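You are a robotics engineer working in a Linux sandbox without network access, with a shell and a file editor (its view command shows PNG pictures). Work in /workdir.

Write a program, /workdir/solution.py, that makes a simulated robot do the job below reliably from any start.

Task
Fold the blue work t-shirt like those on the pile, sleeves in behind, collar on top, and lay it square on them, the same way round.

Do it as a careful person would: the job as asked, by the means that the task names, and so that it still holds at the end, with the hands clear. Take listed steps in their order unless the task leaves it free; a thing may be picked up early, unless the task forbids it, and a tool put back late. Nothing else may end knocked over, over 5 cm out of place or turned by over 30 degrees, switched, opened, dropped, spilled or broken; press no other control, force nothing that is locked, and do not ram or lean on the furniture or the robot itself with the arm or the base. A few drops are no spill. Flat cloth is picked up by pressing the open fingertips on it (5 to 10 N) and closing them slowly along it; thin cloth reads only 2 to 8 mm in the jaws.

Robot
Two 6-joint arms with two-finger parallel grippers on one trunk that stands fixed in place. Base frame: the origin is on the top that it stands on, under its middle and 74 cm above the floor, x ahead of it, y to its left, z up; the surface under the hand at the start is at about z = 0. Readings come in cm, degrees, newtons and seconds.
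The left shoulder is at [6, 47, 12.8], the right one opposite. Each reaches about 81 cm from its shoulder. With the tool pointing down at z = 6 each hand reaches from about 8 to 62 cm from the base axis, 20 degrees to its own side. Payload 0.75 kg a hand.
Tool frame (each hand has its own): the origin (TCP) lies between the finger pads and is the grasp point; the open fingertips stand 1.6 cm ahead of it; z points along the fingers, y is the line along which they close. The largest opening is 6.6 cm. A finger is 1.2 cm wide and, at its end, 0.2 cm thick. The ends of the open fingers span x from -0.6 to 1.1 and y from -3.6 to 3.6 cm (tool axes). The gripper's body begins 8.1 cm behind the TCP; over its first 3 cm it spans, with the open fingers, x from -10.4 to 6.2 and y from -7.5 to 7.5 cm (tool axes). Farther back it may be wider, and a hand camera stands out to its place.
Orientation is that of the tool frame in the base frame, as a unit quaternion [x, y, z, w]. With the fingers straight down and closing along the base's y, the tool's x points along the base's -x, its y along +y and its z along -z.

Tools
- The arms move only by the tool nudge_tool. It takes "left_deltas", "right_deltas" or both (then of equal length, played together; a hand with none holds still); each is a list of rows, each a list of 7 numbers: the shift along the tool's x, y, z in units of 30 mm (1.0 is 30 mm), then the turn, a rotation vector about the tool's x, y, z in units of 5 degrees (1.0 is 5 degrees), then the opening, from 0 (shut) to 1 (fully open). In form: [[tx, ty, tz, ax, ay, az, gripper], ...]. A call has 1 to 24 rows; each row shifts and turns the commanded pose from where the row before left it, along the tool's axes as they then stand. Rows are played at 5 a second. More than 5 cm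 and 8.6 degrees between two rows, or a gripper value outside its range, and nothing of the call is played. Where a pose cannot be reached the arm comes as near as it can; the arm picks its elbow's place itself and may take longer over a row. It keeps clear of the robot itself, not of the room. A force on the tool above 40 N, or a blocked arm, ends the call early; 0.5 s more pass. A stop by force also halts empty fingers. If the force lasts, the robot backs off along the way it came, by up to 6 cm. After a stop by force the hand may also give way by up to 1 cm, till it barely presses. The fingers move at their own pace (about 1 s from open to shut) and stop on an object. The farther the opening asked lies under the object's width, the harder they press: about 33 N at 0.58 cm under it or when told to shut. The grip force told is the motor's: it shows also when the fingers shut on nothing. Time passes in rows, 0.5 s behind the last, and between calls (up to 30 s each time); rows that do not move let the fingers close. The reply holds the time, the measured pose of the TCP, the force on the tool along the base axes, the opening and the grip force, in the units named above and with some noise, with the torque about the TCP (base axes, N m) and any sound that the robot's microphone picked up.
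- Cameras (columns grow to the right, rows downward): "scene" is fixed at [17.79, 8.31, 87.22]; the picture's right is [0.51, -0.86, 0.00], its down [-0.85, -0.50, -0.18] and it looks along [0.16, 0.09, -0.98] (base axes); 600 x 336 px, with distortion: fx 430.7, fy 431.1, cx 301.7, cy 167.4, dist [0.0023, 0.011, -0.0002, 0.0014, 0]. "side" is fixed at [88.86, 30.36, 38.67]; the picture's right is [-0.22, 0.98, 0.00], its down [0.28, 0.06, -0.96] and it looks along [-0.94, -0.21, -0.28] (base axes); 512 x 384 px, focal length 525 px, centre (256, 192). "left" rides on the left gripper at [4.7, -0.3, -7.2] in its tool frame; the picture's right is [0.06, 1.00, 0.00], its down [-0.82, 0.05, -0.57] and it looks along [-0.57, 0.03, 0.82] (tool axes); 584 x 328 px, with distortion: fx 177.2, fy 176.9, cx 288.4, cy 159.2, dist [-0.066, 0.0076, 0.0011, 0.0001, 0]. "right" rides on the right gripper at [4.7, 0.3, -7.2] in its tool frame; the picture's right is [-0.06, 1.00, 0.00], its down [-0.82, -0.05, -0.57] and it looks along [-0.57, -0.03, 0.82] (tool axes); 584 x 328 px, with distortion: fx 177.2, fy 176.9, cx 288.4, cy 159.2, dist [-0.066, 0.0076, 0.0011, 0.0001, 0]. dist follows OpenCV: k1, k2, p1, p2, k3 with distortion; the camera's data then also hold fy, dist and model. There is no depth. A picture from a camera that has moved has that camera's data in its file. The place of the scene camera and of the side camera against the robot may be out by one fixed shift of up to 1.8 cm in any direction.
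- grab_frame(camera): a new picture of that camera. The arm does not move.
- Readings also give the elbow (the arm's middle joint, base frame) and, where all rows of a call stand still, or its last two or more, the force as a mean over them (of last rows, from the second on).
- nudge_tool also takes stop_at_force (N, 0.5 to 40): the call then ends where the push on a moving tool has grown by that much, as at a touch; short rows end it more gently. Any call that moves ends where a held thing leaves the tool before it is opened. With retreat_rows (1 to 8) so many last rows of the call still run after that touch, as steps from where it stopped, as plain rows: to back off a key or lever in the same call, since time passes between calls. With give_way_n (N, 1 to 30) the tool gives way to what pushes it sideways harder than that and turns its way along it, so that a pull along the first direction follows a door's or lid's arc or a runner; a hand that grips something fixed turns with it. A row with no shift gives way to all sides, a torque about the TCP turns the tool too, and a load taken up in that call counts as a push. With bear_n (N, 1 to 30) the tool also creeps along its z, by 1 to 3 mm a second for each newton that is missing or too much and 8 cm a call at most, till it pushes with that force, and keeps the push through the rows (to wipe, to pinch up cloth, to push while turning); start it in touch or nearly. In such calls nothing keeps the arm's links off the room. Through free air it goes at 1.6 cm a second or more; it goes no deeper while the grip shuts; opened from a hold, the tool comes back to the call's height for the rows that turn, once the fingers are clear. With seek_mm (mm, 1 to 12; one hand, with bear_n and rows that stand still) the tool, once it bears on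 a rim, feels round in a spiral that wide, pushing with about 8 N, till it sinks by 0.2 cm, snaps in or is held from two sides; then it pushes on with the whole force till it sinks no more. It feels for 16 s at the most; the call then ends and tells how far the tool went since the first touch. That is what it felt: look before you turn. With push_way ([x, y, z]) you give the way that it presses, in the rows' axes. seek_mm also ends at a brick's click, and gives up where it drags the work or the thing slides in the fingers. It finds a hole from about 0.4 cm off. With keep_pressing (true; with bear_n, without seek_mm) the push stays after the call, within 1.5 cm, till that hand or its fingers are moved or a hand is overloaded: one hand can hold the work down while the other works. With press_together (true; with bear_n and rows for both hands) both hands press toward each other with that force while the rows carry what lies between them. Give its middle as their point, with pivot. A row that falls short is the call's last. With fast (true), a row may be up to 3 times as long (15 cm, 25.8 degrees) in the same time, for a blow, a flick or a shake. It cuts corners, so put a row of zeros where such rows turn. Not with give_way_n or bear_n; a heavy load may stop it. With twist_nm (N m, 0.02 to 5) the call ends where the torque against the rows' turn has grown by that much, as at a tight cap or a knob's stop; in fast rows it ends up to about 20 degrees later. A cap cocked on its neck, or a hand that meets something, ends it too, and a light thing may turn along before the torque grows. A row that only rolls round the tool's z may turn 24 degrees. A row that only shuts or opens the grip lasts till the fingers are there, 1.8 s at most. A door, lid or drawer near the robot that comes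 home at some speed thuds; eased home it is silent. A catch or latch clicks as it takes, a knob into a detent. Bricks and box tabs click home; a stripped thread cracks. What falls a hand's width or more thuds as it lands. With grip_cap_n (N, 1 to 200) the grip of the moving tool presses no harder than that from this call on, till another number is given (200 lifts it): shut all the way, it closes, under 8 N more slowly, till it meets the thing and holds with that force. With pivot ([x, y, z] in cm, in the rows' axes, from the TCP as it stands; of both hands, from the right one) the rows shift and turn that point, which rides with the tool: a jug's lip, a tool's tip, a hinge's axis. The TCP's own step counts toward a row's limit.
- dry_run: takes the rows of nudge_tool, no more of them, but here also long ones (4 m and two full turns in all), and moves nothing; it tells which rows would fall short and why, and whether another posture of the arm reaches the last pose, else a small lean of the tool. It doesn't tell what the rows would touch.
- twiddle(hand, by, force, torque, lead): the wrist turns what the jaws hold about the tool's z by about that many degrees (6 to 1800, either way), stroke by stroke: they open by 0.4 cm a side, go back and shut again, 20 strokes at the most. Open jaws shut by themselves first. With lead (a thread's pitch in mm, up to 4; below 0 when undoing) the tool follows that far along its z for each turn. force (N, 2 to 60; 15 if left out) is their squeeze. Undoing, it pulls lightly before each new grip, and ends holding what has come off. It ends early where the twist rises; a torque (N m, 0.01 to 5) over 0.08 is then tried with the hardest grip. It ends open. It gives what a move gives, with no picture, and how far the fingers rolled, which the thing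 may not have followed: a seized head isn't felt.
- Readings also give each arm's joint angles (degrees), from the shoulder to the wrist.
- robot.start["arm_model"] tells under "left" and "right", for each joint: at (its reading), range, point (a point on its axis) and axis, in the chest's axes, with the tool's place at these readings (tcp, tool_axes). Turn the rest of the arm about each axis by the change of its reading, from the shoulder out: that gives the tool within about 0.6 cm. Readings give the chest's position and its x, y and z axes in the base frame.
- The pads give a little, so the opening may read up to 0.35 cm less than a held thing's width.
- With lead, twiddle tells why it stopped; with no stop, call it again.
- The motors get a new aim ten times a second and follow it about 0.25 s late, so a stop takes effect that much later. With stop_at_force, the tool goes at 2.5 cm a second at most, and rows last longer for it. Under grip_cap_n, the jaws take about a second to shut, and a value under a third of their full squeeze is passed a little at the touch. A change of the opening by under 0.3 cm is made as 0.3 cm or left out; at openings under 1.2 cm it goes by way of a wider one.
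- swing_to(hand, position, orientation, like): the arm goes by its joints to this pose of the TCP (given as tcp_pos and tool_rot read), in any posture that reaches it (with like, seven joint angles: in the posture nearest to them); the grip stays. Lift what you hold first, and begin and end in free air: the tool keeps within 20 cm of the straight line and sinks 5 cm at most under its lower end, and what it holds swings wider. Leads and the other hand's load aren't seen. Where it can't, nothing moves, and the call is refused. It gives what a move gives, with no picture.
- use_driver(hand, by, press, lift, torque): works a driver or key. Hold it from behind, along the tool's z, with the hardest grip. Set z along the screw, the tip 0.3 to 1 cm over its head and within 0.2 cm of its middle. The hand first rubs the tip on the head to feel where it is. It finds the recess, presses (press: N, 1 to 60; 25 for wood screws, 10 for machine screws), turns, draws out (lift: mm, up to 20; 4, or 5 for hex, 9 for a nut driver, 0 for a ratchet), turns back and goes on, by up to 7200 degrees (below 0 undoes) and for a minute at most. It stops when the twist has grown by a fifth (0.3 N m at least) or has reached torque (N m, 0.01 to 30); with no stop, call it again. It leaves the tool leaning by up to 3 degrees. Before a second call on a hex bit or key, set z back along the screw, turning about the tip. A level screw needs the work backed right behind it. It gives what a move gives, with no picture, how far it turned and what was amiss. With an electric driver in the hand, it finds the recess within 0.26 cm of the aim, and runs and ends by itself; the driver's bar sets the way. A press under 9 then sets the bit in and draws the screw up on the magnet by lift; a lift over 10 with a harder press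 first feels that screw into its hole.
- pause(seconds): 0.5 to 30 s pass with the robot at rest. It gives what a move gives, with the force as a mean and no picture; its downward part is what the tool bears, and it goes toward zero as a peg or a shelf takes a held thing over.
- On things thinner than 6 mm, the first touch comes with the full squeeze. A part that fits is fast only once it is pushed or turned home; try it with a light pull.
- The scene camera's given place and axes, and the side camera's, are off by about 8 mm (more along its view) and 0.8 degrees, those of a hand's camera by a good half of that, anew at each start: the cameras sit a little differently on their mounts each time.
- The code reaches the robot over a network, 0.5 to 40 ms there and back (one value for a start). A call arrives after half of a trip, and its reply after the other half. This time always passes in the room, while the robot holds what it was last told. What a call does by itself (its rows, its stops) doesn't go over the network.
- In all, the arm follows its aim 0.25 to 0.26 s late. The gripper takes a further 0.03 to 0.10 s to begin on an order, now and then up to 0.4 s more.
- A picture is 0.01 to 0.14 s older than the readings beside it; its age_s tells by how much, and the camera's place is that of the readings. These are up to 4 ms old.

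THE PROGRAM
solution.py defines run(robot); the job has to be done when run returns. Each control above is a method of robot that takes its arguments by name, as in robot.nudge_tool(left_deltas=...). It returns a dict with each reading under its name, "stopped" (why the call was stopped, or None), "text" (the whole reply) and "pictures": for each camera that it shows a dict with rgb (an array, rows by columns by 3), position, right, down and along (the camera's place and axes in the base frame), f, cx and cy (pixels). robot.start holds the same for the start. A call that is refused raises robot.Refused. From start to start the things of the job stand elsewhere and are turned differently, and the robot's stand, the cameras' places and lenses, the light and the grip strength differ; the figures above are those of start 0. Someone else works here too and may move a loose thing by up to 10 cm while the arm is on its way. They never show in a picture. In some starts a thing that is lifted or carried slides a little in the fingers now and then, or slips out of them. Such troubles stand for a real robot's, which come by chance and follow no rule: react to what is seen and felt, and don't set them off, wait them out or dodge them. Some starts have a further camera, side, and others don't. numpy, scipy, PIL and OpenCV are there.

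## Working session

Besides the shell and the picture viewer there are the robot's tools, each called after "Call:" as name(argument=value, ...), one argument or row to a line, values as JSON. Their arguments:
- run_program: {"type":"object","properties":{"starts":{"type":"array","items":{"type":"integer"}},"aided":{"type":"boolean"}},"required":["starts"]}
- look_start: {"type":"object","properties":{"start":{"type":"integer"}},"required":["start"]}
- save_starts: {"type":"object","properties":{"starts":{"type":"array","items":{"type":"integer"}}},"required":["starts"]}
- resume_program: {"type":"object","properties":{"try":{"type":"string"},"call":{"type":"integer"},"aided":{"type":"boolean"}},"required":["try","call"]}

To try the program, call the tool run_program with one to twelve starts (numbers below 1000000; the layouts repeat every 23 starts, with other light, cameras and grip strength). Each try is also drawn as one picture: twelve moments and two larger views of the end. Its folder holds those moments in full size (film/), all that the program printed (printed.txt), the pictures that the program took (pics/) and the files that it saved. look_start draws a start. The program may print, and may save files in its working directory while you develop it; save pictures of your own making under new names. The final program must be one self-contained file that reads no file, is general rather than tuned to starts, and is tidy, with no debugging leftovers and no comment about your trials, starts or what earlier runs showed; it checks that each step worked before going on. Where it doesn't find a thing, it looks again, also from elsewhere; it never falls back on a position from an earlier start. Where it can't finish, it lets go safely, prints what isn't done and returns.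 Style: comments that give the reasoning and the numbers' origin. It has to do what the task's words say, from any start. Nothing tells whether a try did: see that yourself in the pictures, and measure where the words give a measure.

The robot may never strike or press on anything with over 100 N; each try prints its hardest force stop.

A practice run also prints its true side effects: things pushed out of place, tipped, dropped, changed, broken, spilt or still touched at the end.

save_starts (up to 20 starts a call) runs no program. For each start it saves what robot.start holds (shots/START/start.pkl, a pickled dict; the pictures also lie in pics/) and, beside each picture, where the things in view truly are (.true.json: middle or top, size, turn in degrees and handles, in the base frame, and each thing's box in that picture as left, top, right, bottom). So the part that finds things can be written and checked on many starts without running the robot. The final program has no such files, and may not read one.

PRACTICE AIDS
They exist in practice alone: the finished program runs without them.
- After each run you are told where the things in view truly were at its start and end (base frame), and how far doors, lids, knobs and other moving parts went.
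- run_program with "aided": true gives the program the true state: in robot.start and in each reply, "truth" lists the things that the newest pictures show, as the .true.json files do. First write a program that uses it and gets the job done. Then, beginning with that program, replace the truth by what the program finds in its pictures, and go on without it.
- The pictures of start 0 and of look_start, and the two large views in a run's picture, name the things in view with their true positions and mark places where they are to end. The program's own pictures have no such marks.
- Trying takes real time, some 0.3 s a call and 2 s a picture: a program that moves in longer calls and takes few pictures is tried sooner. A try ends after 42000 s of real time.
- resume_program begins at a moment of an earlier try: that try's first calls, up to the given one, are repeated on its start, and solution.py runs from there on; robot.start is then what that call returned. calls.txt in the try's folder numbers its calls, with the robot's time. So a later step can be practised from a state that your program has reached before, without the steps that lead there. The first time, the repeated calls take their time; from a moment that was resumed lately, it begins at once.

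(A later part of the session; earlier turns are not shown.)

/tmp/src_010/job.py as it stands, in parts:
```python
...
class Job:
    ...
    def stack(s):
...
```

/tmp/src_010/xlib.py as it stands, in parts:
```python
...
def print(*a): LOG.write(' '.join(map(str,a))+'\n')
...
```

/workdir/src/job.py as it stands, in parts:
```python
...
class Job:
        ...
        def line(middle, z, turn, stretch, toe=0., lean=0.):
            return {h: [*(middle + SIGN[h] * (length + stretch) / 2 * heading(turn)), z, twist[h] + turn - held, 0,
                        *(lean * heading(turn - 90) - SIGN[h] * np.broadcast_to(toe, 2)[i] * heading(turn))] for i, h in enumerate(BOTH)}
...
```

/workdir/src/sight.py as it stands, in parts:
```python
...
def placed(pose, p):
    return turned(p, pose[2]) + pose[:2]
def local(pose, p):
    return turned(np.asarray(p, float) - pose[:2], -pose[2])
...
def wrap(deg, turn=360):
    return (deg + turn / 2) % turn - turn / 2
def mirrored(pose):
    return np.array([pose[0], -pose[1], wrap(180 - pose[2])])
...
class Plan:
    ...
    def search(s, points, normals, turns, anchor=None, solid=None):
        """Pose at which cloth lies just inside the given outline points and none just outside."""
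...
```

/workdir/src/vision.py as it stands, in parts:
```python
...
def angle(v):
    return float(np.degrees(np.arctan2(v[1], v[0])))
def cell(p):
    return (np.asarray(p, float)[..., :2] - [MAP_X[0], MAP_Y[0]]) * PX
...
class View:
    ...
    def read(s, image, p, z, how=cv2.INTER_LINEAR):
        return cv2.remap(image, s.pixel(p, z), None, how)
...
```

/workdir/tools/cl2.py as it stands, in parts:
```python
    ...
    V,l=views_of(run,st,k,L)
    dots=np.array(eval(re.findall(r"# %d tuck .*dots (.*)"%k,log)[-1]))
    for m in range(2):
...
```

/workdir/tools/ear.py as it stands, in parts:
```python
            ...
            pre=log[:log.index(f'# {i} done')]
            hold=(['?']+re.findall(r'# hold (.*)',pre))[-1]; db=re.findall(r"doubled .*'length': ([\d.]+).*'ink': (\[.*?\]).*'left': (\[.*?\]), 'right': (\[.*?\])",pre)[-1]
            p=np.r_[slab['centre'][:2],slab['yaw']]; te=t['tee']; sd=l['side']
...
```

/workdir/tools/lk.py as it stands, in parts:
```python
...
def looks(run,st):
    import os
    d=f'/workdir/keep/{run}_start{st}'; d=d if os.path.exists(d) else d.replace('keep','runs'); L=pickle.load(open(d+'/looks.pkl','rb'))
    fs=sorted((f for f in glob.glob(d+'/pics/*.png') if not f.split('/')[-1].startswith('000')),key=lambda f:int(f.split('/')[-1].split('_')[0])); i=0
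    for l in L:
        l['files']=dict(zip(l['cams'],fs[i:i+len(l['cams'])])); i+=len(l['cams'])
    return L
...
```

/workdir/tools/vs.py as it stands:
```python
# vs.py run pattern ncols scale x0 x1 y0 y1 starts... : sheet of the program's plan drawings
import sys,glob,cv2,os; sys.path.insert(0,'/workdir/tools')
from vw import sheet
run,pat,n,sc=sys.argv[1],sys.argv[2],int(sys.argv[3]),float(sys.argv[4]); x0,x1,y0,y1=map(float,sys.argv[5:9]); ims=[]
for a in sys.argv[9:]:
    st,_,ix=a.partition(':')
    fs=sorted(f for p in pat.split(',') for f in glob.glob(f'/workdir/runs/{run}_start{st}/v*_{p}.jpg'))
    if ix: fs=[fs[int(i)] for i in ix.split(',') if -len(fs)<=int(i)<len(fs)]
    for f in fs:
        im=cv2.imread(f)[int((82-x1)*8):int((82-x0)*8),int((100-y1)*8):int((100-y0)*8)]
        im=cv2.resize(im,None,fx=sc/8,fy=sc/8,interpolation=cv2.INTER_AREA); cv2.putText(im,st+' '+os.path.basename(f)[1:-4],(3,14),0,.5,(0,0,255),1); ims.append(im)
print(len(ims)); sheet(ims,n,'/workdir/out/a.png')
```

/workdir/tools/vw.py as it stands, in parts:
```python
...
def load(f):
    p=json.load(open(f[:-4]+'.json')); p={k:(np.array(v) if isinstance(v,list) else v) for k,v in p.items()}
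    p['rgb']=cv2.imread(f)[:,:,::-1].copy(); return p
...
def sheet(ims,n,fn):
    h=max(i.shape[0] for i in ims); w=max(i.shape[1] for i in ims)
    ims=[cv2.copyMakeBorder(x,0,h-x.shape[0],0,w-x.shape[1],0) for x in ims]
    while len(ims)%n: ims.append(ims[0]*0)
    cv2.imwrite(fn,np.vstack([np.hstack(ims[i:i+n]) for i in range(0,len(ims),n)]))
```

```bash
cd /workdir; cat src/xp.py; cat solution.py; cat tools/ed.py; grep -n -B3 -A3 "^.*15[5-9]\.\|16[0-5]\." keep/025_start86/calls.txt | cut -c1-110 | sed -n 1,30p; grep -n -E " ready | doubled |# table|# pile" keep/025_start86/log.txt | cut -c1-330 | tail -12
```

```text
from job import *
import job as J
def run(robot):
    job = Job(robot)
    views = job.survey()
    views = job.make_room(views)
    lean, height = [(0, 2.3), (8, 2.3), (8, 2.0), (14, 2.0), (22, 2.0), (22, 2.3)][[1,2,3,5,7,8,9,12,14,15,4,21].index(ST) % 6]
    log('VARIANT', lean, height)
    for k in range(2):
        try:
            views = job.slide_pile([37, 25.5, 0], [2.5, 3.5, 10], views)
            log('LOADED')
            push = job.push_pile
            job.push_pile = lambda shove, hand, l: push(shove, hand, l, height)
            J.LEAN = lean; job.on_pile = 1e-9; J.LEAN = lean * 1e9
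            views = job.slide_pile(job.home, [2.3, 2.3, 14], views)
        except Stopped as why:
            log('STOPPED', why)
        job.on_pile = False; del job.push_pile
        log('HOME')
        if k == 0: views = job.make_room(views)
import sys; sys.path.insert(0,'/workdir/src')
from job import *
class Ed:
    def __init__(s,p): s.p=p; s.s=open(p).read()
    def rep(s,a,b):
        assert s.s.count(a)==1,(s.s.count(a),a); s.s=s.s.replace(a,b)
    def between(s,a,b,new):
        i=s.s.index(a); j=s.s.index(b,i); s.s=s.s[:i]+new+s.s[j:]
    def save(s): open(s.p,'w').write(s.s)
82-82 148.2 s grab_frame
83-83 151.9 s nudge_tool
84-84 154.4 s nudge_tool
85:85 157.0 s nudge_tool
86:86 157.0 s grab_frame
87:87 157.1 s grab_frame
88:88 157.1 s grab_frame
89:89 165.1 s nudge_tool
90-90 170.5 s nudge_tool
91-91 171.7 s nudge_tool
92-92 171.7 s grab_frame
92:  # 9 doubled {'pose': [36.95, -3.43, -21.07], 'raw': [37.94, -3.82, -20.69], 'top': [36.95, -3.43, -21.26], 'share': 1.0, 'length': 35.17, 'ink': [0.69, -18.41, -0.96], 'left': [-23.0, -22.8, -21.6], 'right': [51.9, 31.0, 23.6]} area 1591 dots [[20.3, -7.0], [12.1, -28.6]]
93:  # pile [40.1, 52.8, 87.1] wanted [40.1, 52.7, 87.1] 1
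100:  # pile [30.8, 18.3, 63.9] wanted [31.1, 18.2, 63.9] 1
107:  # pile [43.0, 27.4, 16.3] wanted [42.6, 28.4, 17.5] 1
114:  # pile [37.2, 26.2, 2.6] wanted [37.3, 25.6, 2.5] 1
116:  # 12 doubled {'pose': [36.95, -3.45, -21.08], 'raw': [38.24, -3.97, -21.55], 'top': [36.95, -3.45, -21.2], 'share': 1.0, 'length': 34.98, 'ink': [0.74, -18.41, -1.03], 'left': [-23.0, -22.8, -21.7], 'right': [51.9, 30.9, 23.7]} area 1590 dots [[20.5, -6.7], [12.1, -28.6]]
118:  # 12 ready {'pose': [36.95, -3.43, -21.07], 'pile': [37.22, 26.23, 2.57], 'neck': [36.65, 43.54, 1.81], 'printed': [36.71, 43.45, 1.62]} area 2513 dots [[20.3, -7.0], [12.1, -28.6]]
167:  # pile [37.2, -26.2, 177.8] wanted [37.2, -26.2, 177.4] 1
168:  # pile [37.2, 26.2, 2.3] wanted [37.2, 26.2, 2.2] 1
175:  # pile [44.6, 28.2, 10.2] wanted [44.9, 28.3, 9.3] 1
182:  # pile [32.9, 20.1, 65.4] wanted [33.1, 21.3, 69.2] 1
189:  # pile [40.9, 53.0, 86.8] wanted [40.8, 52.9, 87.3] 1
```

```bash
cd /workdir; python3 tools/vs.py 025 far 5 9 14 62 0 50 69 76 86 87 81 71
```

```text
14
```

View /workdir/out/a.png

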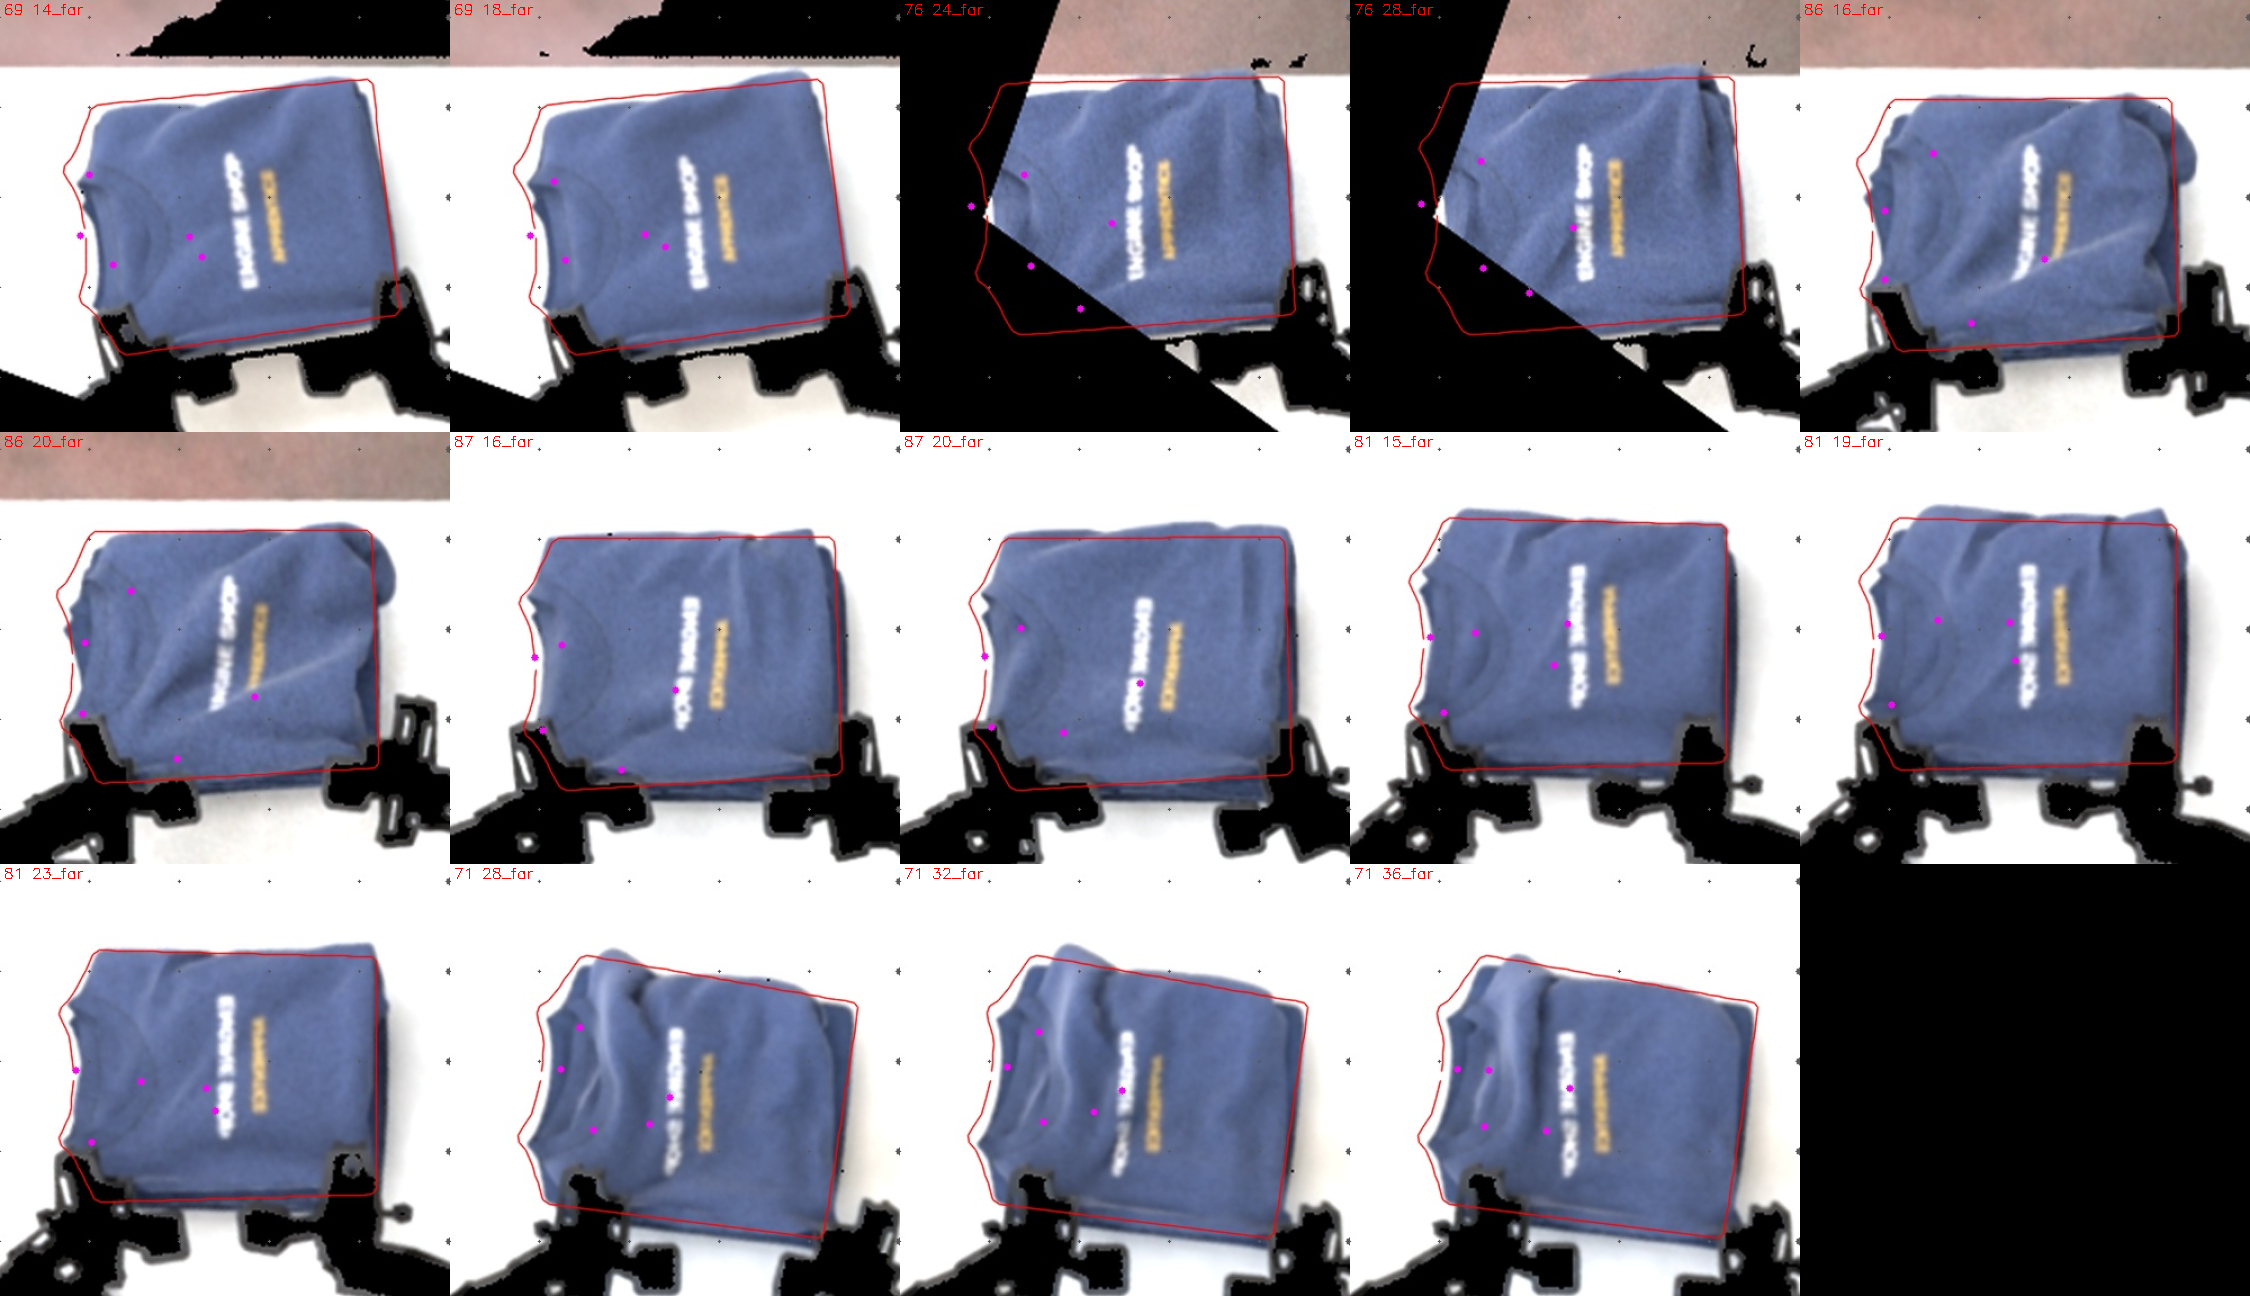

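```bash
cd /workdir; cat > tools/nk.py <<'E'
import sys,pickle,numpy as np,re,glob
sys.path.insert(0,'/workdir/src')
from sight import local,wrap,mirrored
for d in sorted(sum((glob.glob(f'/workdir/keep/{r}_start*') for r in sys.argv[1:]),[])):
    L=pickle.load(open(d+'/looks.pkl','rb')); log=open(d+'/log.txt').read()
    for i,l in enumerate(L):
        t=l['truth']
        if l['tag']=='ready':
            m=eval(re.search(rf"# {i} ready (\{{.*\}})",log).group(1)); sl=[t[k] for k in sorted(t) if k!='tee']
            sd=l['side']; ps=[np.r_[s['centre'][:2],s['yaw']] for s in sl]; ps=[p if sd>0 else np.array([p[0],-p[1],wrap(180-p[2])]) for p in ps]; p=ps[-1]
            f=lambda q:np.round(np.r_[local(p,np.array(q)[:2]),wrap(q[2]-p[2])],1).tolist() if len(q) else None
            print(d[14:].replace('start',''),'AB'[sd<0],len(sl),'pile',f(m['pile']),'printed',f(m['printed']),'slabs',[f(q) for q in ps[:-1]])
E
python3 tools/nk.py 024 025; python3 - <<'E'
import pickle
L=pickle.load(open('/workdir/keep/025_start69/looks.pkl','rb'))
for l in L:
    if l['tag'] in('ready','done'): print(l['truth'])
E
```

```text
024_47 A 2 pile [-0.2, 0.1, 1.1] printed [-0.2, 17.7, -0.0] slabs [[-1.0, 1.1, 3.0]]
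024_48 B 2 pile [-0.6, -0.5, -0.8] printed [-0.1, 17.4, -0.7] slabs [[0.1, 0.4, -2.0]]
024_55 A 2 pile [0.0, 0.1, 0.7] printed [-0.3, 17.7, 0.3] slabs [[-0.0, 1.5, 3.0]]
024_56 A 2 pile [-0.2, -0.0, 1.3] printed [-0.3, 17.7, 0.4] slabs [[-0.5, 1.4, 3.0]]
024_58 B 1 pile [-0.6, -0.1, -0.2] printed [-0.0, 17.5, -0.8] slabs []
024_60 B 1 pile [-0.8, 0.1, -3.3] printed [0.1, 17.9, -0.9] slabs []
024_62 A 2 pile [-0.2, -0.1, 1.1] printed [-0.7, 17.5, 1.2] slabs [[-0.4, 1.2, 3.0]]
024_62 A 2 pile [-0.1, -0.3, 0.5] printed [-0.5, 17.5, 0.6] slabs [[0.3, 1.2, 2.0]]
025_69 A 2 pile [-1.1, -1.9, 2.0] printed [-1.2, 16.0, 0.6] slabs [[-0.3, 0.6, 6.0]]
025_70 A 2 pile [-0.1, -0.1, 1.4] printed [-0.5, 17.6, 0.9] slabs [[-0.4, 1.3, 4.0]]
025_71 B 1 pile [-0.7, -0.3, -2.4] printed [0.1, 17.5, -1.1] slabs []
025_71 B 1 pile [-0.6, -0.2, 0.1] printed [-0.0, 17.5, -0.7] slabs []
025_72 B 1 pile [-0.1, -0.3, -1.2] printed [-0.1, 17.5, -0.6] slabs []
025_76 A 1 pile [-1.1, -1.4, 1.6] printed [-1.0, 16.1, 0.7] slabs []
025_78 A 1 pile [-0.4, -0.1, 2.2] printed [-0.9, 17.5, 1.4] slabs []
025_78 A 1 pile [-0.3, -0.8, 0.7] printed [-0.8, 17.5, 1.0] slabs []
025_81 B 2 pile [-0.4, -0.2, -2.2] printed [0.0, 17.4, -0.5] slabs [[0.6, 1.0, -5.0]]
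025_86 A 2 pile [-0.2, 0.4, 1.6] printed [-0.4, 17.7, 0.6] slabs [[-0.8, 1.8, 4.0]]
025_87 B 1 pile [-0.4, -0.2, -2.9] printed [-0.1, 17.5, -0.8] slabs []
025_91 A 2 pile [-0.3, -0.0, 1.3] printed [-0.4, 17.6, 0.7] slabs [[-0.3, 1.4, 3.0]]
{'tee': {'name': 'blue work t-shirt', 'centre': [33.3, -23.4, 0.7], 'corners': [[5.8, -29.1, 0.9], [48.7, -45.4, 0.1], [61.6, -17.8, 0.1], [16.1, -1.2, 0.2]], 'top_z': 2.8, 'own_corners': [[16.1, -1.2, 0.2], [61.6, -17.8, 0.1], [54.6, -24.3, 0.5], [10.6, -9.1, 0.1]], 'lies_open': 0.48, 'neck': [41.3, -7.7, 0.5]}, 'slab2': {'name': 'folded blue t-shirt', 'centre': [38.7, 26.4, 4.9], 'size': [28.6, 37.2, 2.0], 'yaw': 6.0, 'tilt': 0, 'foot_top_z': [3.9, 5.9]}, 'slab1': {'name': 'folded blue t-shirt', 'centre': [38.3, 27.0, 2.9], 'size': [28.6, 37.2, 2.0], 'yaw': 12.0, 'tilt': 0, 'foot_top_z': [1.6, 4.1]}}
{'tee': {'name': 'blue work t-shirt', 'centre': [38.1, 23.2, 7.1], 'corners': [[21.7, 37.2, 6.6], [26.7, 5.4, 7.7], [53.9, 11.0, 9.5], [50.6, 41.1, 6.7]], 'top_z': 11.8, 'own_corners': [[33.0, 37.0, 6.0], [41.7, 38.3, 6.0], [34.4, 26.0, 6.0], [35.8, 28.2, 6.0]], 'lies_open': 0.29, 'neck': [35.8, 40.9, 6.1]}, 'slab2': {'name': 'folded blue t-shirt', 'centre': [38.7, 26.4, 4.9], 'size': [28.6, 37.2, 2.0], 'yaw': 6.0, 'tilt': 0, 'foot_top_z': [3.9, 5.9]}, 'slab1': {'name': 'folded blue t-shirt', 'centre': [38.3, 27.0, 2.9], 'size': [28.6, 37.2, 2.0], 'yaw': 12.0, 'tilt': 0, 'foot_top_z': [1.6, 4.1]}}
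```

```bash
cd /workdir; cat > tools/pe.py <<'E'
import sys,pickle,numpy as np,re,glob
sys.path.insert(0,'/workdir/src')
from sight import local,wrap,mirrored
for d in sorted(sum((glob.glob(f'/workdir/keep/{r}_start*') for r in sys.argv[1:]),[])):
    out=[];sl=None
    for l in open(d+'/log.txt'):
        if '# slabs' in l:
            sd=int(l.split()[2]); sl=eval(l[l.index('['):])
        m=re.search(r'(# pile|pile) (\[.*?\])',l) if ('# pile' in l or '# table' in l) else None
        if '# table' in l: tb=re.search(r'table (\[.*?\])',l).group(1)+' '+l[l.index('[(',):].strip().replace(' ','')
        if m and sl:
            p=np.array(eval(m.group(2))); t=np.array(sl[-1],float)
            if abs(p[1]*sd-t[1])>10: sd=-sd
            e=np.round([p[0]-t[0],p[1]*sd-t[1]],1); s=f"{t[0]:.0f},{t[1]:.0f}:{e[0]},{e[1]}"
            if not out or out[-1].split(':')[0]!=s.split(':')[0]: out.append(s)
    print(d[14:].replace('start',''),tb,' '.join(out[:6]))
E
python3 tools/pe.py 024 025 | cut -c1-230
```

```text
024_46 [59.7, nan, nan, 59.5] [(11,2),(7,1),(7,2),(5,1),(5,2)] 37,61:-0.4,-0.5
024_47 [59.7, 28.0, 69.7, 89.4] [(13,3),(7,2),(7,1),(5,2),(5,1)] 33,24:-0.4,0.0 42,53:-0.4,0.0 29,24:0.0,0.4 39,28:-0.2,0.0 39,27:-0.1,0.0 30,23:-0.1,0.3
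024_48 [74.3, 4.7, nan, 64.9] [(14,2),(7,1),(7,3),(5,1),(5,2)] 42,-49:-0.9,0.3 47,-36:-0.8,0.0 31,-23:-0.4,0.1 38,-25:-0.6,0.5 48,-33:-0.8,-0.1 41,-48:-0.8,0.1
024_49 [nan, 4.8, 84.2, 75.0] [(13,2),(6,1),(7,1),(5,2),(5,2)] 31,-23:-0.3,0.2 42,-54:-1.0,0.3
024_50 [59.6, nan, nan, 69.4] [(11,0),(7,1),(7,1),(3,1),(5,2)] 37,54:-0.3,-0.3
024_51 [59.6, 18.2, 69.8, nan] [(9,2),(7,2),(7,2),(5,2),(4,1)] 37,29:-0.7,-0.2 43,53:-0.4,-0.1
024_52 [54.9, nan, nan, 55.1] [(12,2),(7,1),(5,2),(5,1),(2,2)] 31,70:-0.5,-0.3
024_55 [59.9, 28.3, 69.8, nan] [(13,2),(7,2),(4,1),(5,2),(5,1)] 38,52:-0.4,-0.1 32,26:-0.2,0.4 29,23:0.1,0.5 36,25:0.0,0.1 43,25:-0.6,0.2 43,54:-0.8,0.1
024_56 [59.8, 28.3, 69.6, nan] [(12,2),(7,2),(7,1),(4,2),(4,1)] 36,28:-0.4,0.0 40,52:-0.2,0.3 36,22:-0.4,0.2 42,25:-0.4,0.1 37,25:-0.2,0.0 44,28:-0.2,0.1
024_58 [nan, 4.7, nan, 64.9] [(14,2),(7,1),(7,1),(5,1),(5,2)] 40,-49:-0.9,0.2 40,-42:-0.8,-0.3 39,-38:-0.6,-0.6 50,-39:-0.9,0.2 37,-24:-0.6,0.2
024_60 [nan, 4.8, nan, 64.9] [(10,2),(6,1),(7,2),(5,1),(3,2)] 37,-28:-0.9,-0.1 37,-49:-1.1,-0.5 41,-37:-1.3,-0.9 48,-39:-1.2,-0.4 36,-23:-0.8,-0.1
024_62 [59.6, nan, nan, 59.5] [(5,1),(7,1),(7,2),(5,1),(6,2)] 36,63:-0.5,-0.4 35,23:-0.4,0.2 41,30:-0.3,0.0 37,28:-0.2,-0.1 47,30:-0.7,0.0 46,29:-0.1,0.3
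025_69 [59.0, nan, nan, 59.5] [(7,2),(7,1),(7,2),(4,1),(5,2)] 37,61:-1.6,-0.2 39,26:-0.9,-2.0 27,26:-0.3,-1.7 37,46:0.0,-0.9 36,59:0.3,-1.1 36,60:0.0,-1.4
025_70 [59.7, 28.3, 69.6, nan] [(12,2),(7,2),(7,1),(5,2),(5,1)] 33,24:-0.5,-0.1 42,53:-0.3,-0.2 42,28:-0.2,0.0 38,27:-0.1,0.0 47,28:-0.6,-0.1 38,22:-0.5,0.3
025_71 [nan, 4.7, nan, 64.8] [(14,2),(6,1),(7,2),(5,1),(4,2)] 42,-49:-1.0,0.5 48,-38:-0.9,0.2 33,-25:-0.5,0.3 37,-25:-0.7,0.4 38,-25:-0.9,0.3 45,-42:-1.1,0.0
025_72 [nan, 4.9, 85.1, 74.7] [(13,2),(5,1),(6,1),(5,2),(5,2)] 31,-23:-0.2,-0.1 42,-55:-1.2,0.5 51,-39:-1.4,0.6 36,-24:-0.1,0.3 41,-31:-1.0,0.7 46,-43:-1.0,0.3
025_73 [59.1, 19.1, nan, 69.0] [(5,2),(6,2),(7,1),(4,2),(5,2)] 37,54:-0.8,-0.3
025_76 [58.8, 29.2, 79.4, 78.4] [(6,2),(7,2),(7,1),(5,2),(5,2)] 36,34:-1.4,-0.1 39,52:-0.2,0.4 40,26:-1.1,-1.4
025_78 [59.4, 28.3, 69.8, nan] [(5,1),(7,2),(7,1),(4,2),(5,1)] 39,40:-0.9,-0.3 40,52:-0.4,-0.9 39,26:-0.4,-0.1 44,28:-0.9,-0.5 31,21:-0.1,-0.1 40,51:-0.2,-0.1
025_81 [nan, 4.7, 94.1, 65.0] [(13,3),(7,1),(7,1),(5,1),(5,2)] 41,-48:-0.8,0.3 41,-51:-0.9,0.4 49,-40:-0.7,0.2 38,-26:-0.4,0.2
025_82 [59.7, 19.2, 69.9, 89.2] [(12,3),(3,2),(5,2),(5,2),(5,1)] 42,52:-1.6,-0.3
025_86 [59.5, 28.6, 69.9, nan] [(11,2),(7,2),(7,1),(5,2),(5,1)] 32,24:-0.5,-0.1 44,26:-1.0,-0.3 41,53:-0.9,0.1 43,27:-0.3,0.7 37,26:-0.2,0.4 46,28:-0.9,0.7
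025_87 [nan, 4.7, nan, 64.7] [(14,2),(6,1),(7,2),(6,1),(5,2)] 25,-22:-0.4,0.0 42,-29:-0.7,0.5 41,-48:-0.9,0.5 51,-36:-1.2,0.6 37,-25:-0.4,0.2 37,-24:-0.1,0.2
025_91 [59.5, 28.5, 69.8, nan] [(9,2),(7,2),(7,1),(5,2),(4,1)] 39,26:-0.6,-0.1 44,54:-0.5,0.0 32,27:-0.4,0.3 44,28:-0.3,0.2 37,27:-0.3,0.0 45,29:-0.9,0.0
```

```bash
cd /workdir; cat tools/rp.py; cat tools/vs.py; cat > /tmp/sl.py <<'E'
import sys,pickle,numpy as np,cv2
sys.path[:0]=['/workdir/src','/workdir/tools']
from sight import *
from vw import sheet
ims=[]
for run,st in (('025',81),('025',87),('025',70),('025',91),('024',48),('024',55)):
    d=f'/workdir/keep/{run}_start{st}'; L=pickle.load(open(d+'/looks.pkl','rb'))
    i=[k for k,l in enumerate(L) if l['tag']=='ready'][0]; l=L[i]; t=l['truth']; s=[t[k] for k in sorted(t) if k!='tee'][-1]
    p=np.r_[s['centre'][:2],s['yaw']]; p=p if l['side']>0 else mirrored(p)
    im=cv2.imread(f'{d}/v{i:02d}_ready.jpg')[::-1,::-1]
    g=np.stack(np.meshgrid(np.arange(-22,22,1/14),np.arange(-18,18,1/14)),-1)[...,::-1]*[-1,-1]
    q=(cell(placed(p,g))[...,::-1]*2+.5).astype(np.float32); o=cv2.remap(np.ascontiguousarray(im),q,None,cv2.INTER_CUBIC)
    for v in (-18.6,-16.5,0,18.6): cv2.line(o,(int((22-v)*14),0),(int((22-v)*14),600),(0,200,0),1)
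    for u in (-14.3,14.3): cv2.line(o,(0,int((18-u)*14)),(700,int((18-u)*14)),(0,200,0),1)
    ims.append(o)
sheet(ims,3,'/workdir/out/a.png')
E
python3 /tmp/sl.py
```

```text
"""replay of a look: Plan from saved pictures"""
import sys,json; sys.path[:0]=['/workdir/tools','/workdir/src']
from lk import looks
from sight import *
def pic(f):
    d=json.load(open(f[:-4]+'.json')); d=d.get('camera',d) if isinstance(d.get('camera'),dict) else d
    d['rgb']=cv2.imread(f)[:,:,::-1]; return d
def views_of(run,st,k,L=None):
    L=L or looks(run,st); l0,l=next(x for x in L if 'scene' in x['files']),L[k]
    V0=[View(pic(f),l0['side']) for f in l0['files'].values()]
    register(V0,np.array([SCENE_SPREAD]+[HAND_SPREAD]*(len(V0)-1)))
    sc=V0[0]
    if l0['side']!=l['side']: sc.mirror()
    V=[View(pic(f),l['side']) for c,f in l['files'].items() if c!='side']
    V[0].pos,V[0].axes=sc.pos,sc.axes
    if len(V)>1: register(V[1:],np.array([HAND_SPREAD]*(len(V)-1)),l['table'])
    return V,l
def plan_of(run,st,k,L=None,**kw):
    V,l=views_of(run,st,k,L); kw.setdefault('pile',l['pile'])
    return Plan(V,l['table'],**kw),l
# vs.py run pattern ncols scale x0 x1 y0 y1 starts... : sheet of the program's plan drawings
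import sys,glob,cv2,os; sys.path.insert(0,'/workdir/tools')
from vw import sheet
run,pat,n,sc=sys.argv[1],sys.argv[2],int(sys.argv[3]),float(sys.argv[4]); x0,x1,y0,y1=map(float,sys.argv[5:9]); ims=[]
for a in sys.argv[9:]:
    st,_,ix=a.partition(':')
    fs=sorted(f for p in pat.split(',') for f in glob.glob(f'/workdir/runs/{run}_start{st}/v*_{p}.jpg'))
    if ix: fs=[fs[int(i)] for i in ix.split(',') if -len(fs)<=int(i)<len(fs)]
    for f in fs:
        im=cv2.imread(f)[int((82-x1)*8):int((82-x0)*8),int((100-y1)*8):int((100-y0)*8)]
        im=cv2.resize(im,None,fx=sc/8,fy=sc/8,interpolation=cv2.INTER_AREA); cv2.putText(im,st+' '+os.path.basename(f)[1:-4],(3,14),0,.5,(0,0,255),1); ims.append(im)
print(len(ims)); sheet(ims,n,'/workdir/out/a.png')
```

View /workdir/out/a.png

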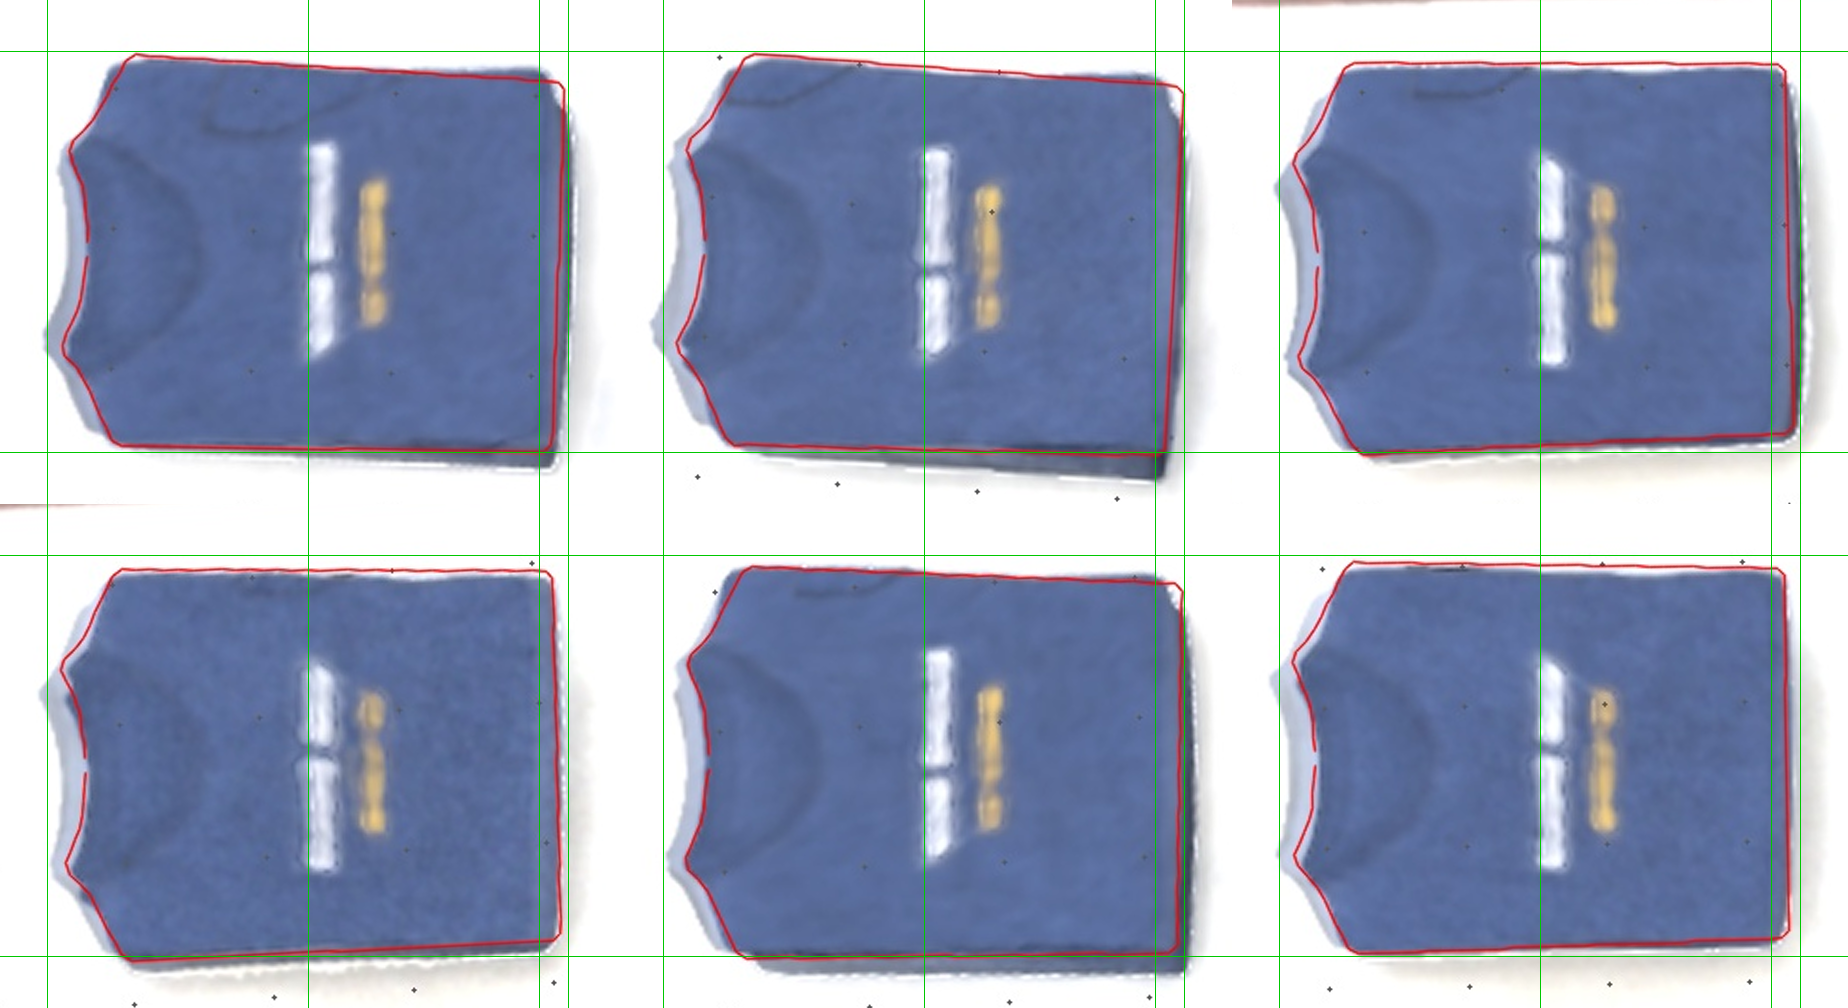

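```bash
cd /workdir; cat > /tmp/hv.py <<'E'
import sys,pickle,numpy as np,re,glob
sys.path.insert(0,'/workdir/src')
from sight import *
for d in sorted(glob.glob('/workdir/keep/02[345]_start*')):
    L=pickle.load(open(d+'/looks.pkl','rb')); log=open(d+'/log.txt').read()
    for i,l in enumerate(L):
        if l['tag']=='ready' and 'tee' in l['truth']:
            k=log.index(f'# {i} ready'); m=eval(re.search(r"(\{.*\})",log[k:]).group(1)); dots=eval(re.search(r"dots (.*)",log[k:]).group(1)); pose=np.array(m['pose']); te=l['truth']['tee']; sd=l['side']
            f=lambda q:local(pose,np.array(q)[:2]*[1,sd])*[1,-1]
            c=np.array([f(q) for q in te['own_corners']]); 
            hem=c[np.argsort(c[:,1])[:2]]; hem=hem[np.argsort(hem[:,0])]; vh=np.interp(-14.2,*hem.T)
            Ln=float(re.findall(r"doubled .*'length': ([\d.]+)",log[:k])[-1]); o=re.findall(r' o([\d.]+)',log[k:].split('\n')[1])
            hp,hn=(local(pose,q)*[1,-1] for q in dots)
            print(d[14:].replace('start',''),'L',Ln,'Lnear',round(hn[1]+2.2,1),'hem',np.round(hem,1).tolist(),'vh',round(vh,1),'sum',round(Ln+hn[1]+2.2-vh,1),'P',round(hp[1],1),'margin',round(hp[1]-vh,1),o,'neck',np.round(f(te['neck']),1))
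E
python3 /tmp/hv.py
```

```text
023_103 L 36.28 Lnear 35.2 hem [[-19.9, 4.8], [25.2, 11.3]] vh 5.6 sum 65.9 P 12.5 margin 6.9 ['0.79', '0.68'] neck [0.5 2. ]
023_24 L 36.83 Lnear 36.4 hem [[-14.0, 11.9], [29.1, 10.1]] vh 11.9 sum 61.4 P 12.5 margin 0.6 ['0.51', '0.65'] neck [1.7 1. ]
023_25 L 38.55 Lnear 38.2 hem [[25.3, 11.8], [26.3, 11.1]] vh 11.8 sum 65.0 P 12.5 margin 0.7 ['0.39', '0.7'] neck [0.7 2.4]
023_27 L 36.28 Lnear 37.7 hem [[-19.8, 10.5], [20.5, 8.1]] vh 10.2 sum 63.8 P 12.5 margin 2.3 ['0.37', '0.66'] neck [0.6 1.2]
023_37 L 36.25 Lnear 34.7 hem [[-13.6, 11.8], [-11.9, 12.6]] vh 11.8 sum 59.2 P 12.5 margin 0.7 ['1.02', '0.46'] neck [0.5 1.7]
023_39 L 37.97 Lnear 37.1 hem [[-23.3, 12.7], [-22.8, 12.1]] vh 12.1 sum 63.0 P 12.5 margin 0.4 ['0.53', '0.68'] neck [0.5 2. ]
023_40 L 36.9 Lnear 35.6 hem [[-21.0, 10.0], [-16.9, 12.2]] vh 12.2 sum 60.3 P 12.5 margin 0.2 ['0.65', '0.68'] neck [0.2 1.9]
023_41 L 39.43 Lnear 41.0 hem [[20.5, 10.5], [20.9, 12.7]] vh 10.5 sum 69.9 P 12.5 margin 1.9 ['0.41', '0.42'] neck [0.6 1.5]
024_47 L 33.47 Lnear 33.4 hem [[-19.5, 6.6], [20.5, 9.1]] vh 6.9 sum 60.0 P 7.0 margin 0.1 ['0.76', '0.81'] neck [0.2 2. ]
024_48 L 35.6 Lnear 34.3 hem [[-17.5, 4.4], [26.1, 9.8]] vh 4.8 sum 65.1 P 10.3 margin 5.5 ['0.62', '0.62'] neck [0.1 1.6]
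024_55 L 33.59 Lnear 35.4 hem [[-25.4, 5.8], [16.6, 7.0]] vh 6.1 sum 62.9 P 7.0 margin 0.9 ['0.52', '0.52'] neck [0.1 1.7]
024_56 L 34.52 Lnear 35.3 hem [[-26.5, 9.3], [17.9, 8.2]] vh 9.0 sum 60.8 P 8.2 margin -0.7 ['0.7', '0.61'] neck [0.4 2.1]
024_58 L 34.15 Lnear 33.8 hem [[-19.6, 3.7], [25.4, 4.8]] vh 3.8 sum 64.1 P 7.5 margin 3.7 ['0.64', '0.48'] neck [-0.7  2.6]
024_60 L 35.17 Lnear 34.6 hem [[-16.2, 11.4], [25.0, 4.6]] vh 11.0 sum 58.7 P 9.3 margin -1.7 ['0.78', '0.72'] neck [0.1 1.7]
024_62 L 34.2 Lnear 35.9 hem [[-22.4, 10.9], [21.1, 4.2]] vh 9.7 sum 60.4 P 7.9 margin -1.8 ['0.7', '0.63'] neck [-0.1  1.5]
024_62 L 35.24 Lnear 36.3 hem [[-25.8, 6.9], [19.1, 6.1]] vh 6.7 sum 64.9 P 9.6 margin 3.0 ['0.49', '0.63'] neck [0.3 2. ]
025_69 L 34.84 Lnear 35.9 hem [[-24.9, 6.0], [23.3, 1.2]] vh 4.9 sum 65.8 P 8.7 margin 3.8 ['1.15', '1.33'] neck [0.6 0.9]
025_70 L 35.41 Lnear 34.9 hem [[-22.9, 3.7], [22.4, 9.6]] vh 4.8 sum 65.5 P 10.0 margin 5.2 ['6.29', '6.29'] neck [0.3 2. ]
025_71 L 35.6 Lnear 34.7 hem [[-18.2, 6.8], [24.9, 8.2]] vh 6.9 sum 63.4 P 10.4 margin 3.5 ['6.24', '6.29'] neck [0.2 1.8]
025_71 L 36.26 Lnear 37.5 hem [[-20.9, 9.7], [22.5, 4.4]] vh 8.8 sum 65.0 P 11.8 margin 2.9 ['0.49', '0.36'] neck [0.4 1.6]
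025_72 L 35.88 Lnear 36.0 hem [[-24.0, 11.5], [20.9, 3.8]] vh 9.8 sum 62.1 P 11.1 margin 1.3 ['4.05', '4.06'] neck [-0.   1.4]
025_76 L 34.73 Lnear 36.2 hem [[-22.9, 9.3], [22.0, 4.2]] vh 8.3 sum 62.6 P 9.3 margin 1.0 ['0.73', '0.42'] neck [0.6 1.1]
025_78 L 33.6 Lnear 34.8 hem [[-24.8, 4.8], [20.5, 2.0]] vh 4.2 sum 64.3 P 7.0 margin 2.9 ['6.3', '6.3'] neck [0.6 1.6]
025_78 L 36.32 Lnear 37.6 hem [[21.6, 12.3], [21.9, 3.2]] vh 12.3 sum 61.7 P 11.8 margin -0.5 ['6.3', '6.28'] neck [0.8 1.6]
025_81 L 35.37 Lnear 34.4 hem [[-17.1, 6.4], [26.6, 7.1]] vh 6.5 sum 63.3 P 9.8 margin 3.3 ['0.65', '0.87'] neck [-0.6  2.3]
025_86 L 34.98 Lnear 34.6 hem [[-22.2, 5.5], [23.8, 7.7]] vh 5.9 sum 63.7 P 9.3 margin 3.4 ['0.63', '0.46'] neck [0.5 1.8]
025_87 L 34.75 Lnear 33.7 hem [[-21.2, 4.4], [23.7, 4.7]] vh 4.4 sum 64.1 P 8.8 margin 4.3 ['0.59', '0.65'] neck [0.3 1.7]
025_91 L 34.36 Lnear 35.8 hem [[-26.5, 8.3], [21.7, 2.7]] vh 6.9 sum 63.3 P 7.9 margin 1.0 ['6.25', '6.31'] neck [0.5 1.7]
```

```bash
cd /workdir; cat > /tmp/sk.py <<'E'
import sys,pickle,numpy as np,re,glob
sys.path.insert(0,'/workdir/src')
from sight import *
R=[]
for d in sorted(glob.glob('/workdir/keep/02[345]_start*')):
    L=pickle.load(open(d+'/looks.pkl','rb')); log=open(d+'/log.txt').read()
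    for i,l in enumerate(L):
        if l['tag']=='tuck':
            j=next((j for j in range(i,min(i+4,len(L))) if L[j]['tag']=='doubled'),None)
            if j is None: continue
            k=log.index(f'# {j} doubled'); line=log[k:].split('\n')[0]; m=eval(re.search(r"(\{.*\})",line).group(1))
            if not m: continue
            dots=eval(re.search(r"dots (.*)",line).group(1)); pose=np.array(m['pose']); mir=L[j]['side']!=l['side']
            sk=(-local(pose,dots[1])[1]+2.2-m['length'])*(-1 if mir else 1)
            kk=log.index(f'# {i} tuck'); td=np.array(eval(re.search(r"dots (.*)",log[kk:]).group(1))); cr=re.findall(r'# cross \S+ (\[.*\])',log[:kk])[-2:]
            te=l['truth']['tee']; sd=l['side']; c=np.array(te['own_corners'])[:,:2]*[1,sd]; nk=np.array(te['neck'])[:2]*[1,sd]
            hem=c[np.argsort(c[:,1])[:2]]; hem=hem[np.argsort(hem[:,0])]; sl=c[np.argsort(c[:,1])[2:]]; sl=sl[np.argsort(sl[:,0])]
            ax=angle(nk-hem.mean(0))-90
            te2=L[j]['truth']['tee']; c2=np.array(te2['own_corners'])[:,:2]*[1,L[j]['side']]; idx=np.argsort(c[:,1])[:2]; idx=idx[np.argsort(c[idx,0])]
            h2=local(pose,c2[idx])*[1,-1]
            row=[sk,m['length'],angle(td[1]-td[0])-ax,angle(hem[1]-hem[0])-ax,angle(sl[1]-sl[0])-ax,*np.linalg.norm(td-hem,axis=1),*h2[:,1],h2[:,0].mean()*(-1 if mir else 1)]
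            R.append(row); print(d[14:].replace('start',''),'M' if mir else '-',np.round(row,1).tolist(),''.join(cr).replace(' ',''))
R=np.array(R); print('skew L crease hem sleeves dnear dfar vnear vfar umean'); print(R[8:].mean(0).round(2),R[8:].std(0).round(2)); print(np.corrcoef(R.T)[0].round(2))
E
python3 /tmp/sk.py
```

```text
023_103 - [-1.1, 36.3, -4.3, -0.6, 4.8, 33.3, 30.3, 4.8, 11.3, 2.7] 
023_24 - [-0.6, 37.0, 0.0, -2.4, 9.3, 27.0, 28.9, 13.4, 13.8, 0.3] 
023_25 M [0.4, 38.6, 0.9, -0.0, -3.1, 28.8, 29.2, 11.1, 17.1, -3.4] 
023_27 - [1.5, 36.3, -0.3, 0.4, -0.9, 29.9, 29.3, 12.0, 8.1, -1.3] 
023_37 - [-1.6, 36.3, -8.3, -15.0, 1.0, 26.4, 29.9, 11.8, 13.8, 7.2] 
023_39 - [-0.8, 38.0, -1.6, 0.3, 4.2, 31.3, 29.5, 12.1, 12.8, 0.6] 
023_40 - [-1.4, 37.0, -0.9, -0.1, 3.2, 30.8, 29.8, 10.0, 12.3, 2.2] 
023_41 M [-1.4, 39.6, 0.9, 0.1, -1.8, 29.4, 29.4, 10.5, 19.1, 0.3] 
023_41 M [-1.4, 39.6, 0.9, 0.1, -1.8, 29.4, 29.4, 10.5, 19.1, 0.3] 
024_47 - [-0.1, 33.6, -0.1, -0.2, 3.2, 33.7, 33.3, 6.6, 9.1, 0.5] [64.2,11.3,31.0][64.4,11.5,31.2]
024_48 - [-1.4, 35.6, -4.4, -12.3, 1.7, 28.3, 33.1, 4.4, 9.8, 4.3] [62.0,12.0,30.9][63.1,11.0,30.7]
024_55 - [1.7, 33.7, 0.8, 1.3, 0.6, 33.2, 32.9, 5.8, 7.0, -4.4] [63.4,11.5,30.9][63.5,11.5,30.9]
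024_56 - [0.7, 34.6, 1.1, 0.2, -1.4, 32.4, 32.9, 9.3, 8.2, -4.3] [62.9,9.3,30.3][62.1,9.1,29.5]
024_58 - [-0.4, 34.2, -3.9, -12.6, 1.4, 26.3, 31.9, 3.7, 4.8, 2.9] [64.2,11.4,31.1][62.7,11.4,30.9]
024_60 - [-0.6, 35.1, -2.5, -5.3, 3.2, 31.5, 33.4, 11.4, 4.6, 4.4] [58.0,9.4,29.1][62.6,10.4,30.1]
024_62 M [-1.4, 34.4, -2.4, -0.0, -0.2, 33.8, 31.8, 4.2, 10.9, 0.7] [64.4,11.0,30.9][63.1,11.7,30.9]
024_62 - [1.0, 35.3, 2.1, -0.6, 2.6, 32.3, 34.0, 6.9, 6.1, -3.4] [63.9,10.9,30.9][65.1,11.4,31.1]
025_69 M [-1.0, 34.8, -4.0, -13.9, -0.9, 26.9, 33.3, 1.2, 6.0, 0.8] [60.5,11.0,31.4][62.8,11.4,31.6]
025_70 - [-0.6, 35.5, -0.2, -0.9, 6.1, 33.0, 32.9, 3.7, 9.6, -0.3] [63.0,11.6,31.6][63.9,10.9,31.6]
025_71 - [-1.0, 35.6, -3.1, -13.3, 0.5, 24.6, 31.1, 6.8, 8.2, 3.4] [62.3,11.5,31.6][63.0,11.0,31.4]
025_71 M [-1.1, 36.4, -1.1, -1.7, 1.4, 33.2, 33.4, 4.4, 9.7, -0.8] [64.0,11.0,31.6][64.9,11.5,31.9]
025_72 - [-0.0, 36.0, -3.5, -0.2, 1.3, 33.5, 30.6, 11.5, 3.8, -1.6] [64.6,11.5,31.9][64.1,12.0,32.2]
025_76 - [1.0, 35.1, -3.0, -0.3, 2.1, 32.7, 30.6, 9.3, 4.2, -0.5] [63.9,11.9,32.0][62.8,11.4,31.6]
025_78 - [1.1, 33.7, 0.6, -0.6, 1.7, 32.3, 32.9, 4.8, 2.0, -2.2] [63.7,11.9,31.8][64.3,11.3,31.7]
025_78 M [-1.2, 36.4, -2.3, -1.2, 1.2, 34.0, 32.9, 3.2, 13.7, 0.8] [64.4,11.1,31.6][65.4,12.3,32.7]
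025_81 - [-1.0, 35.4, -5.0, -12.6, 3.9, 27.5, 31.9, 6.4, 7.1, 4.7] [62.6,11.8,31.6][63.2,11.0,31.4]
025_86 - [-0.5, 35.2, -1.7, -2.2, 4.4, 33.0, 33.1, 5.5, 7.7, 0.8] [64.7,11.9,32.3][64.2,10.7,31.6]
025_87 - [-1.1, 34.9, -1.8, -13.0, -0.2, 24.9, 32.6, 4.4, 4.7, 1.3] [62.2,10.9,31.3][63.8,12.4,31.9]
025_91 - [1.3, 34.5, 0.1, -2.8, 2.1, 32.0, 33.6, 8.3, 2.7, -2.4] [62.9,12.0,31.6][64.4,11.2,31.6]
skew L crease hem sleeves dnear dfar vnear vfar umean
[-0.3  35.23 -1.6  -4.38  1.57 30.88 32.47  6.3   7.57  0.24] [0.99 1.25 2.02 5.57 1.9  3.06 1.16 2.77 3.83 2.64]
[ 1.   -0.41  0.49  0.41 -0.09  0.33  0.19  0.16 -0.51 -0.73]
```

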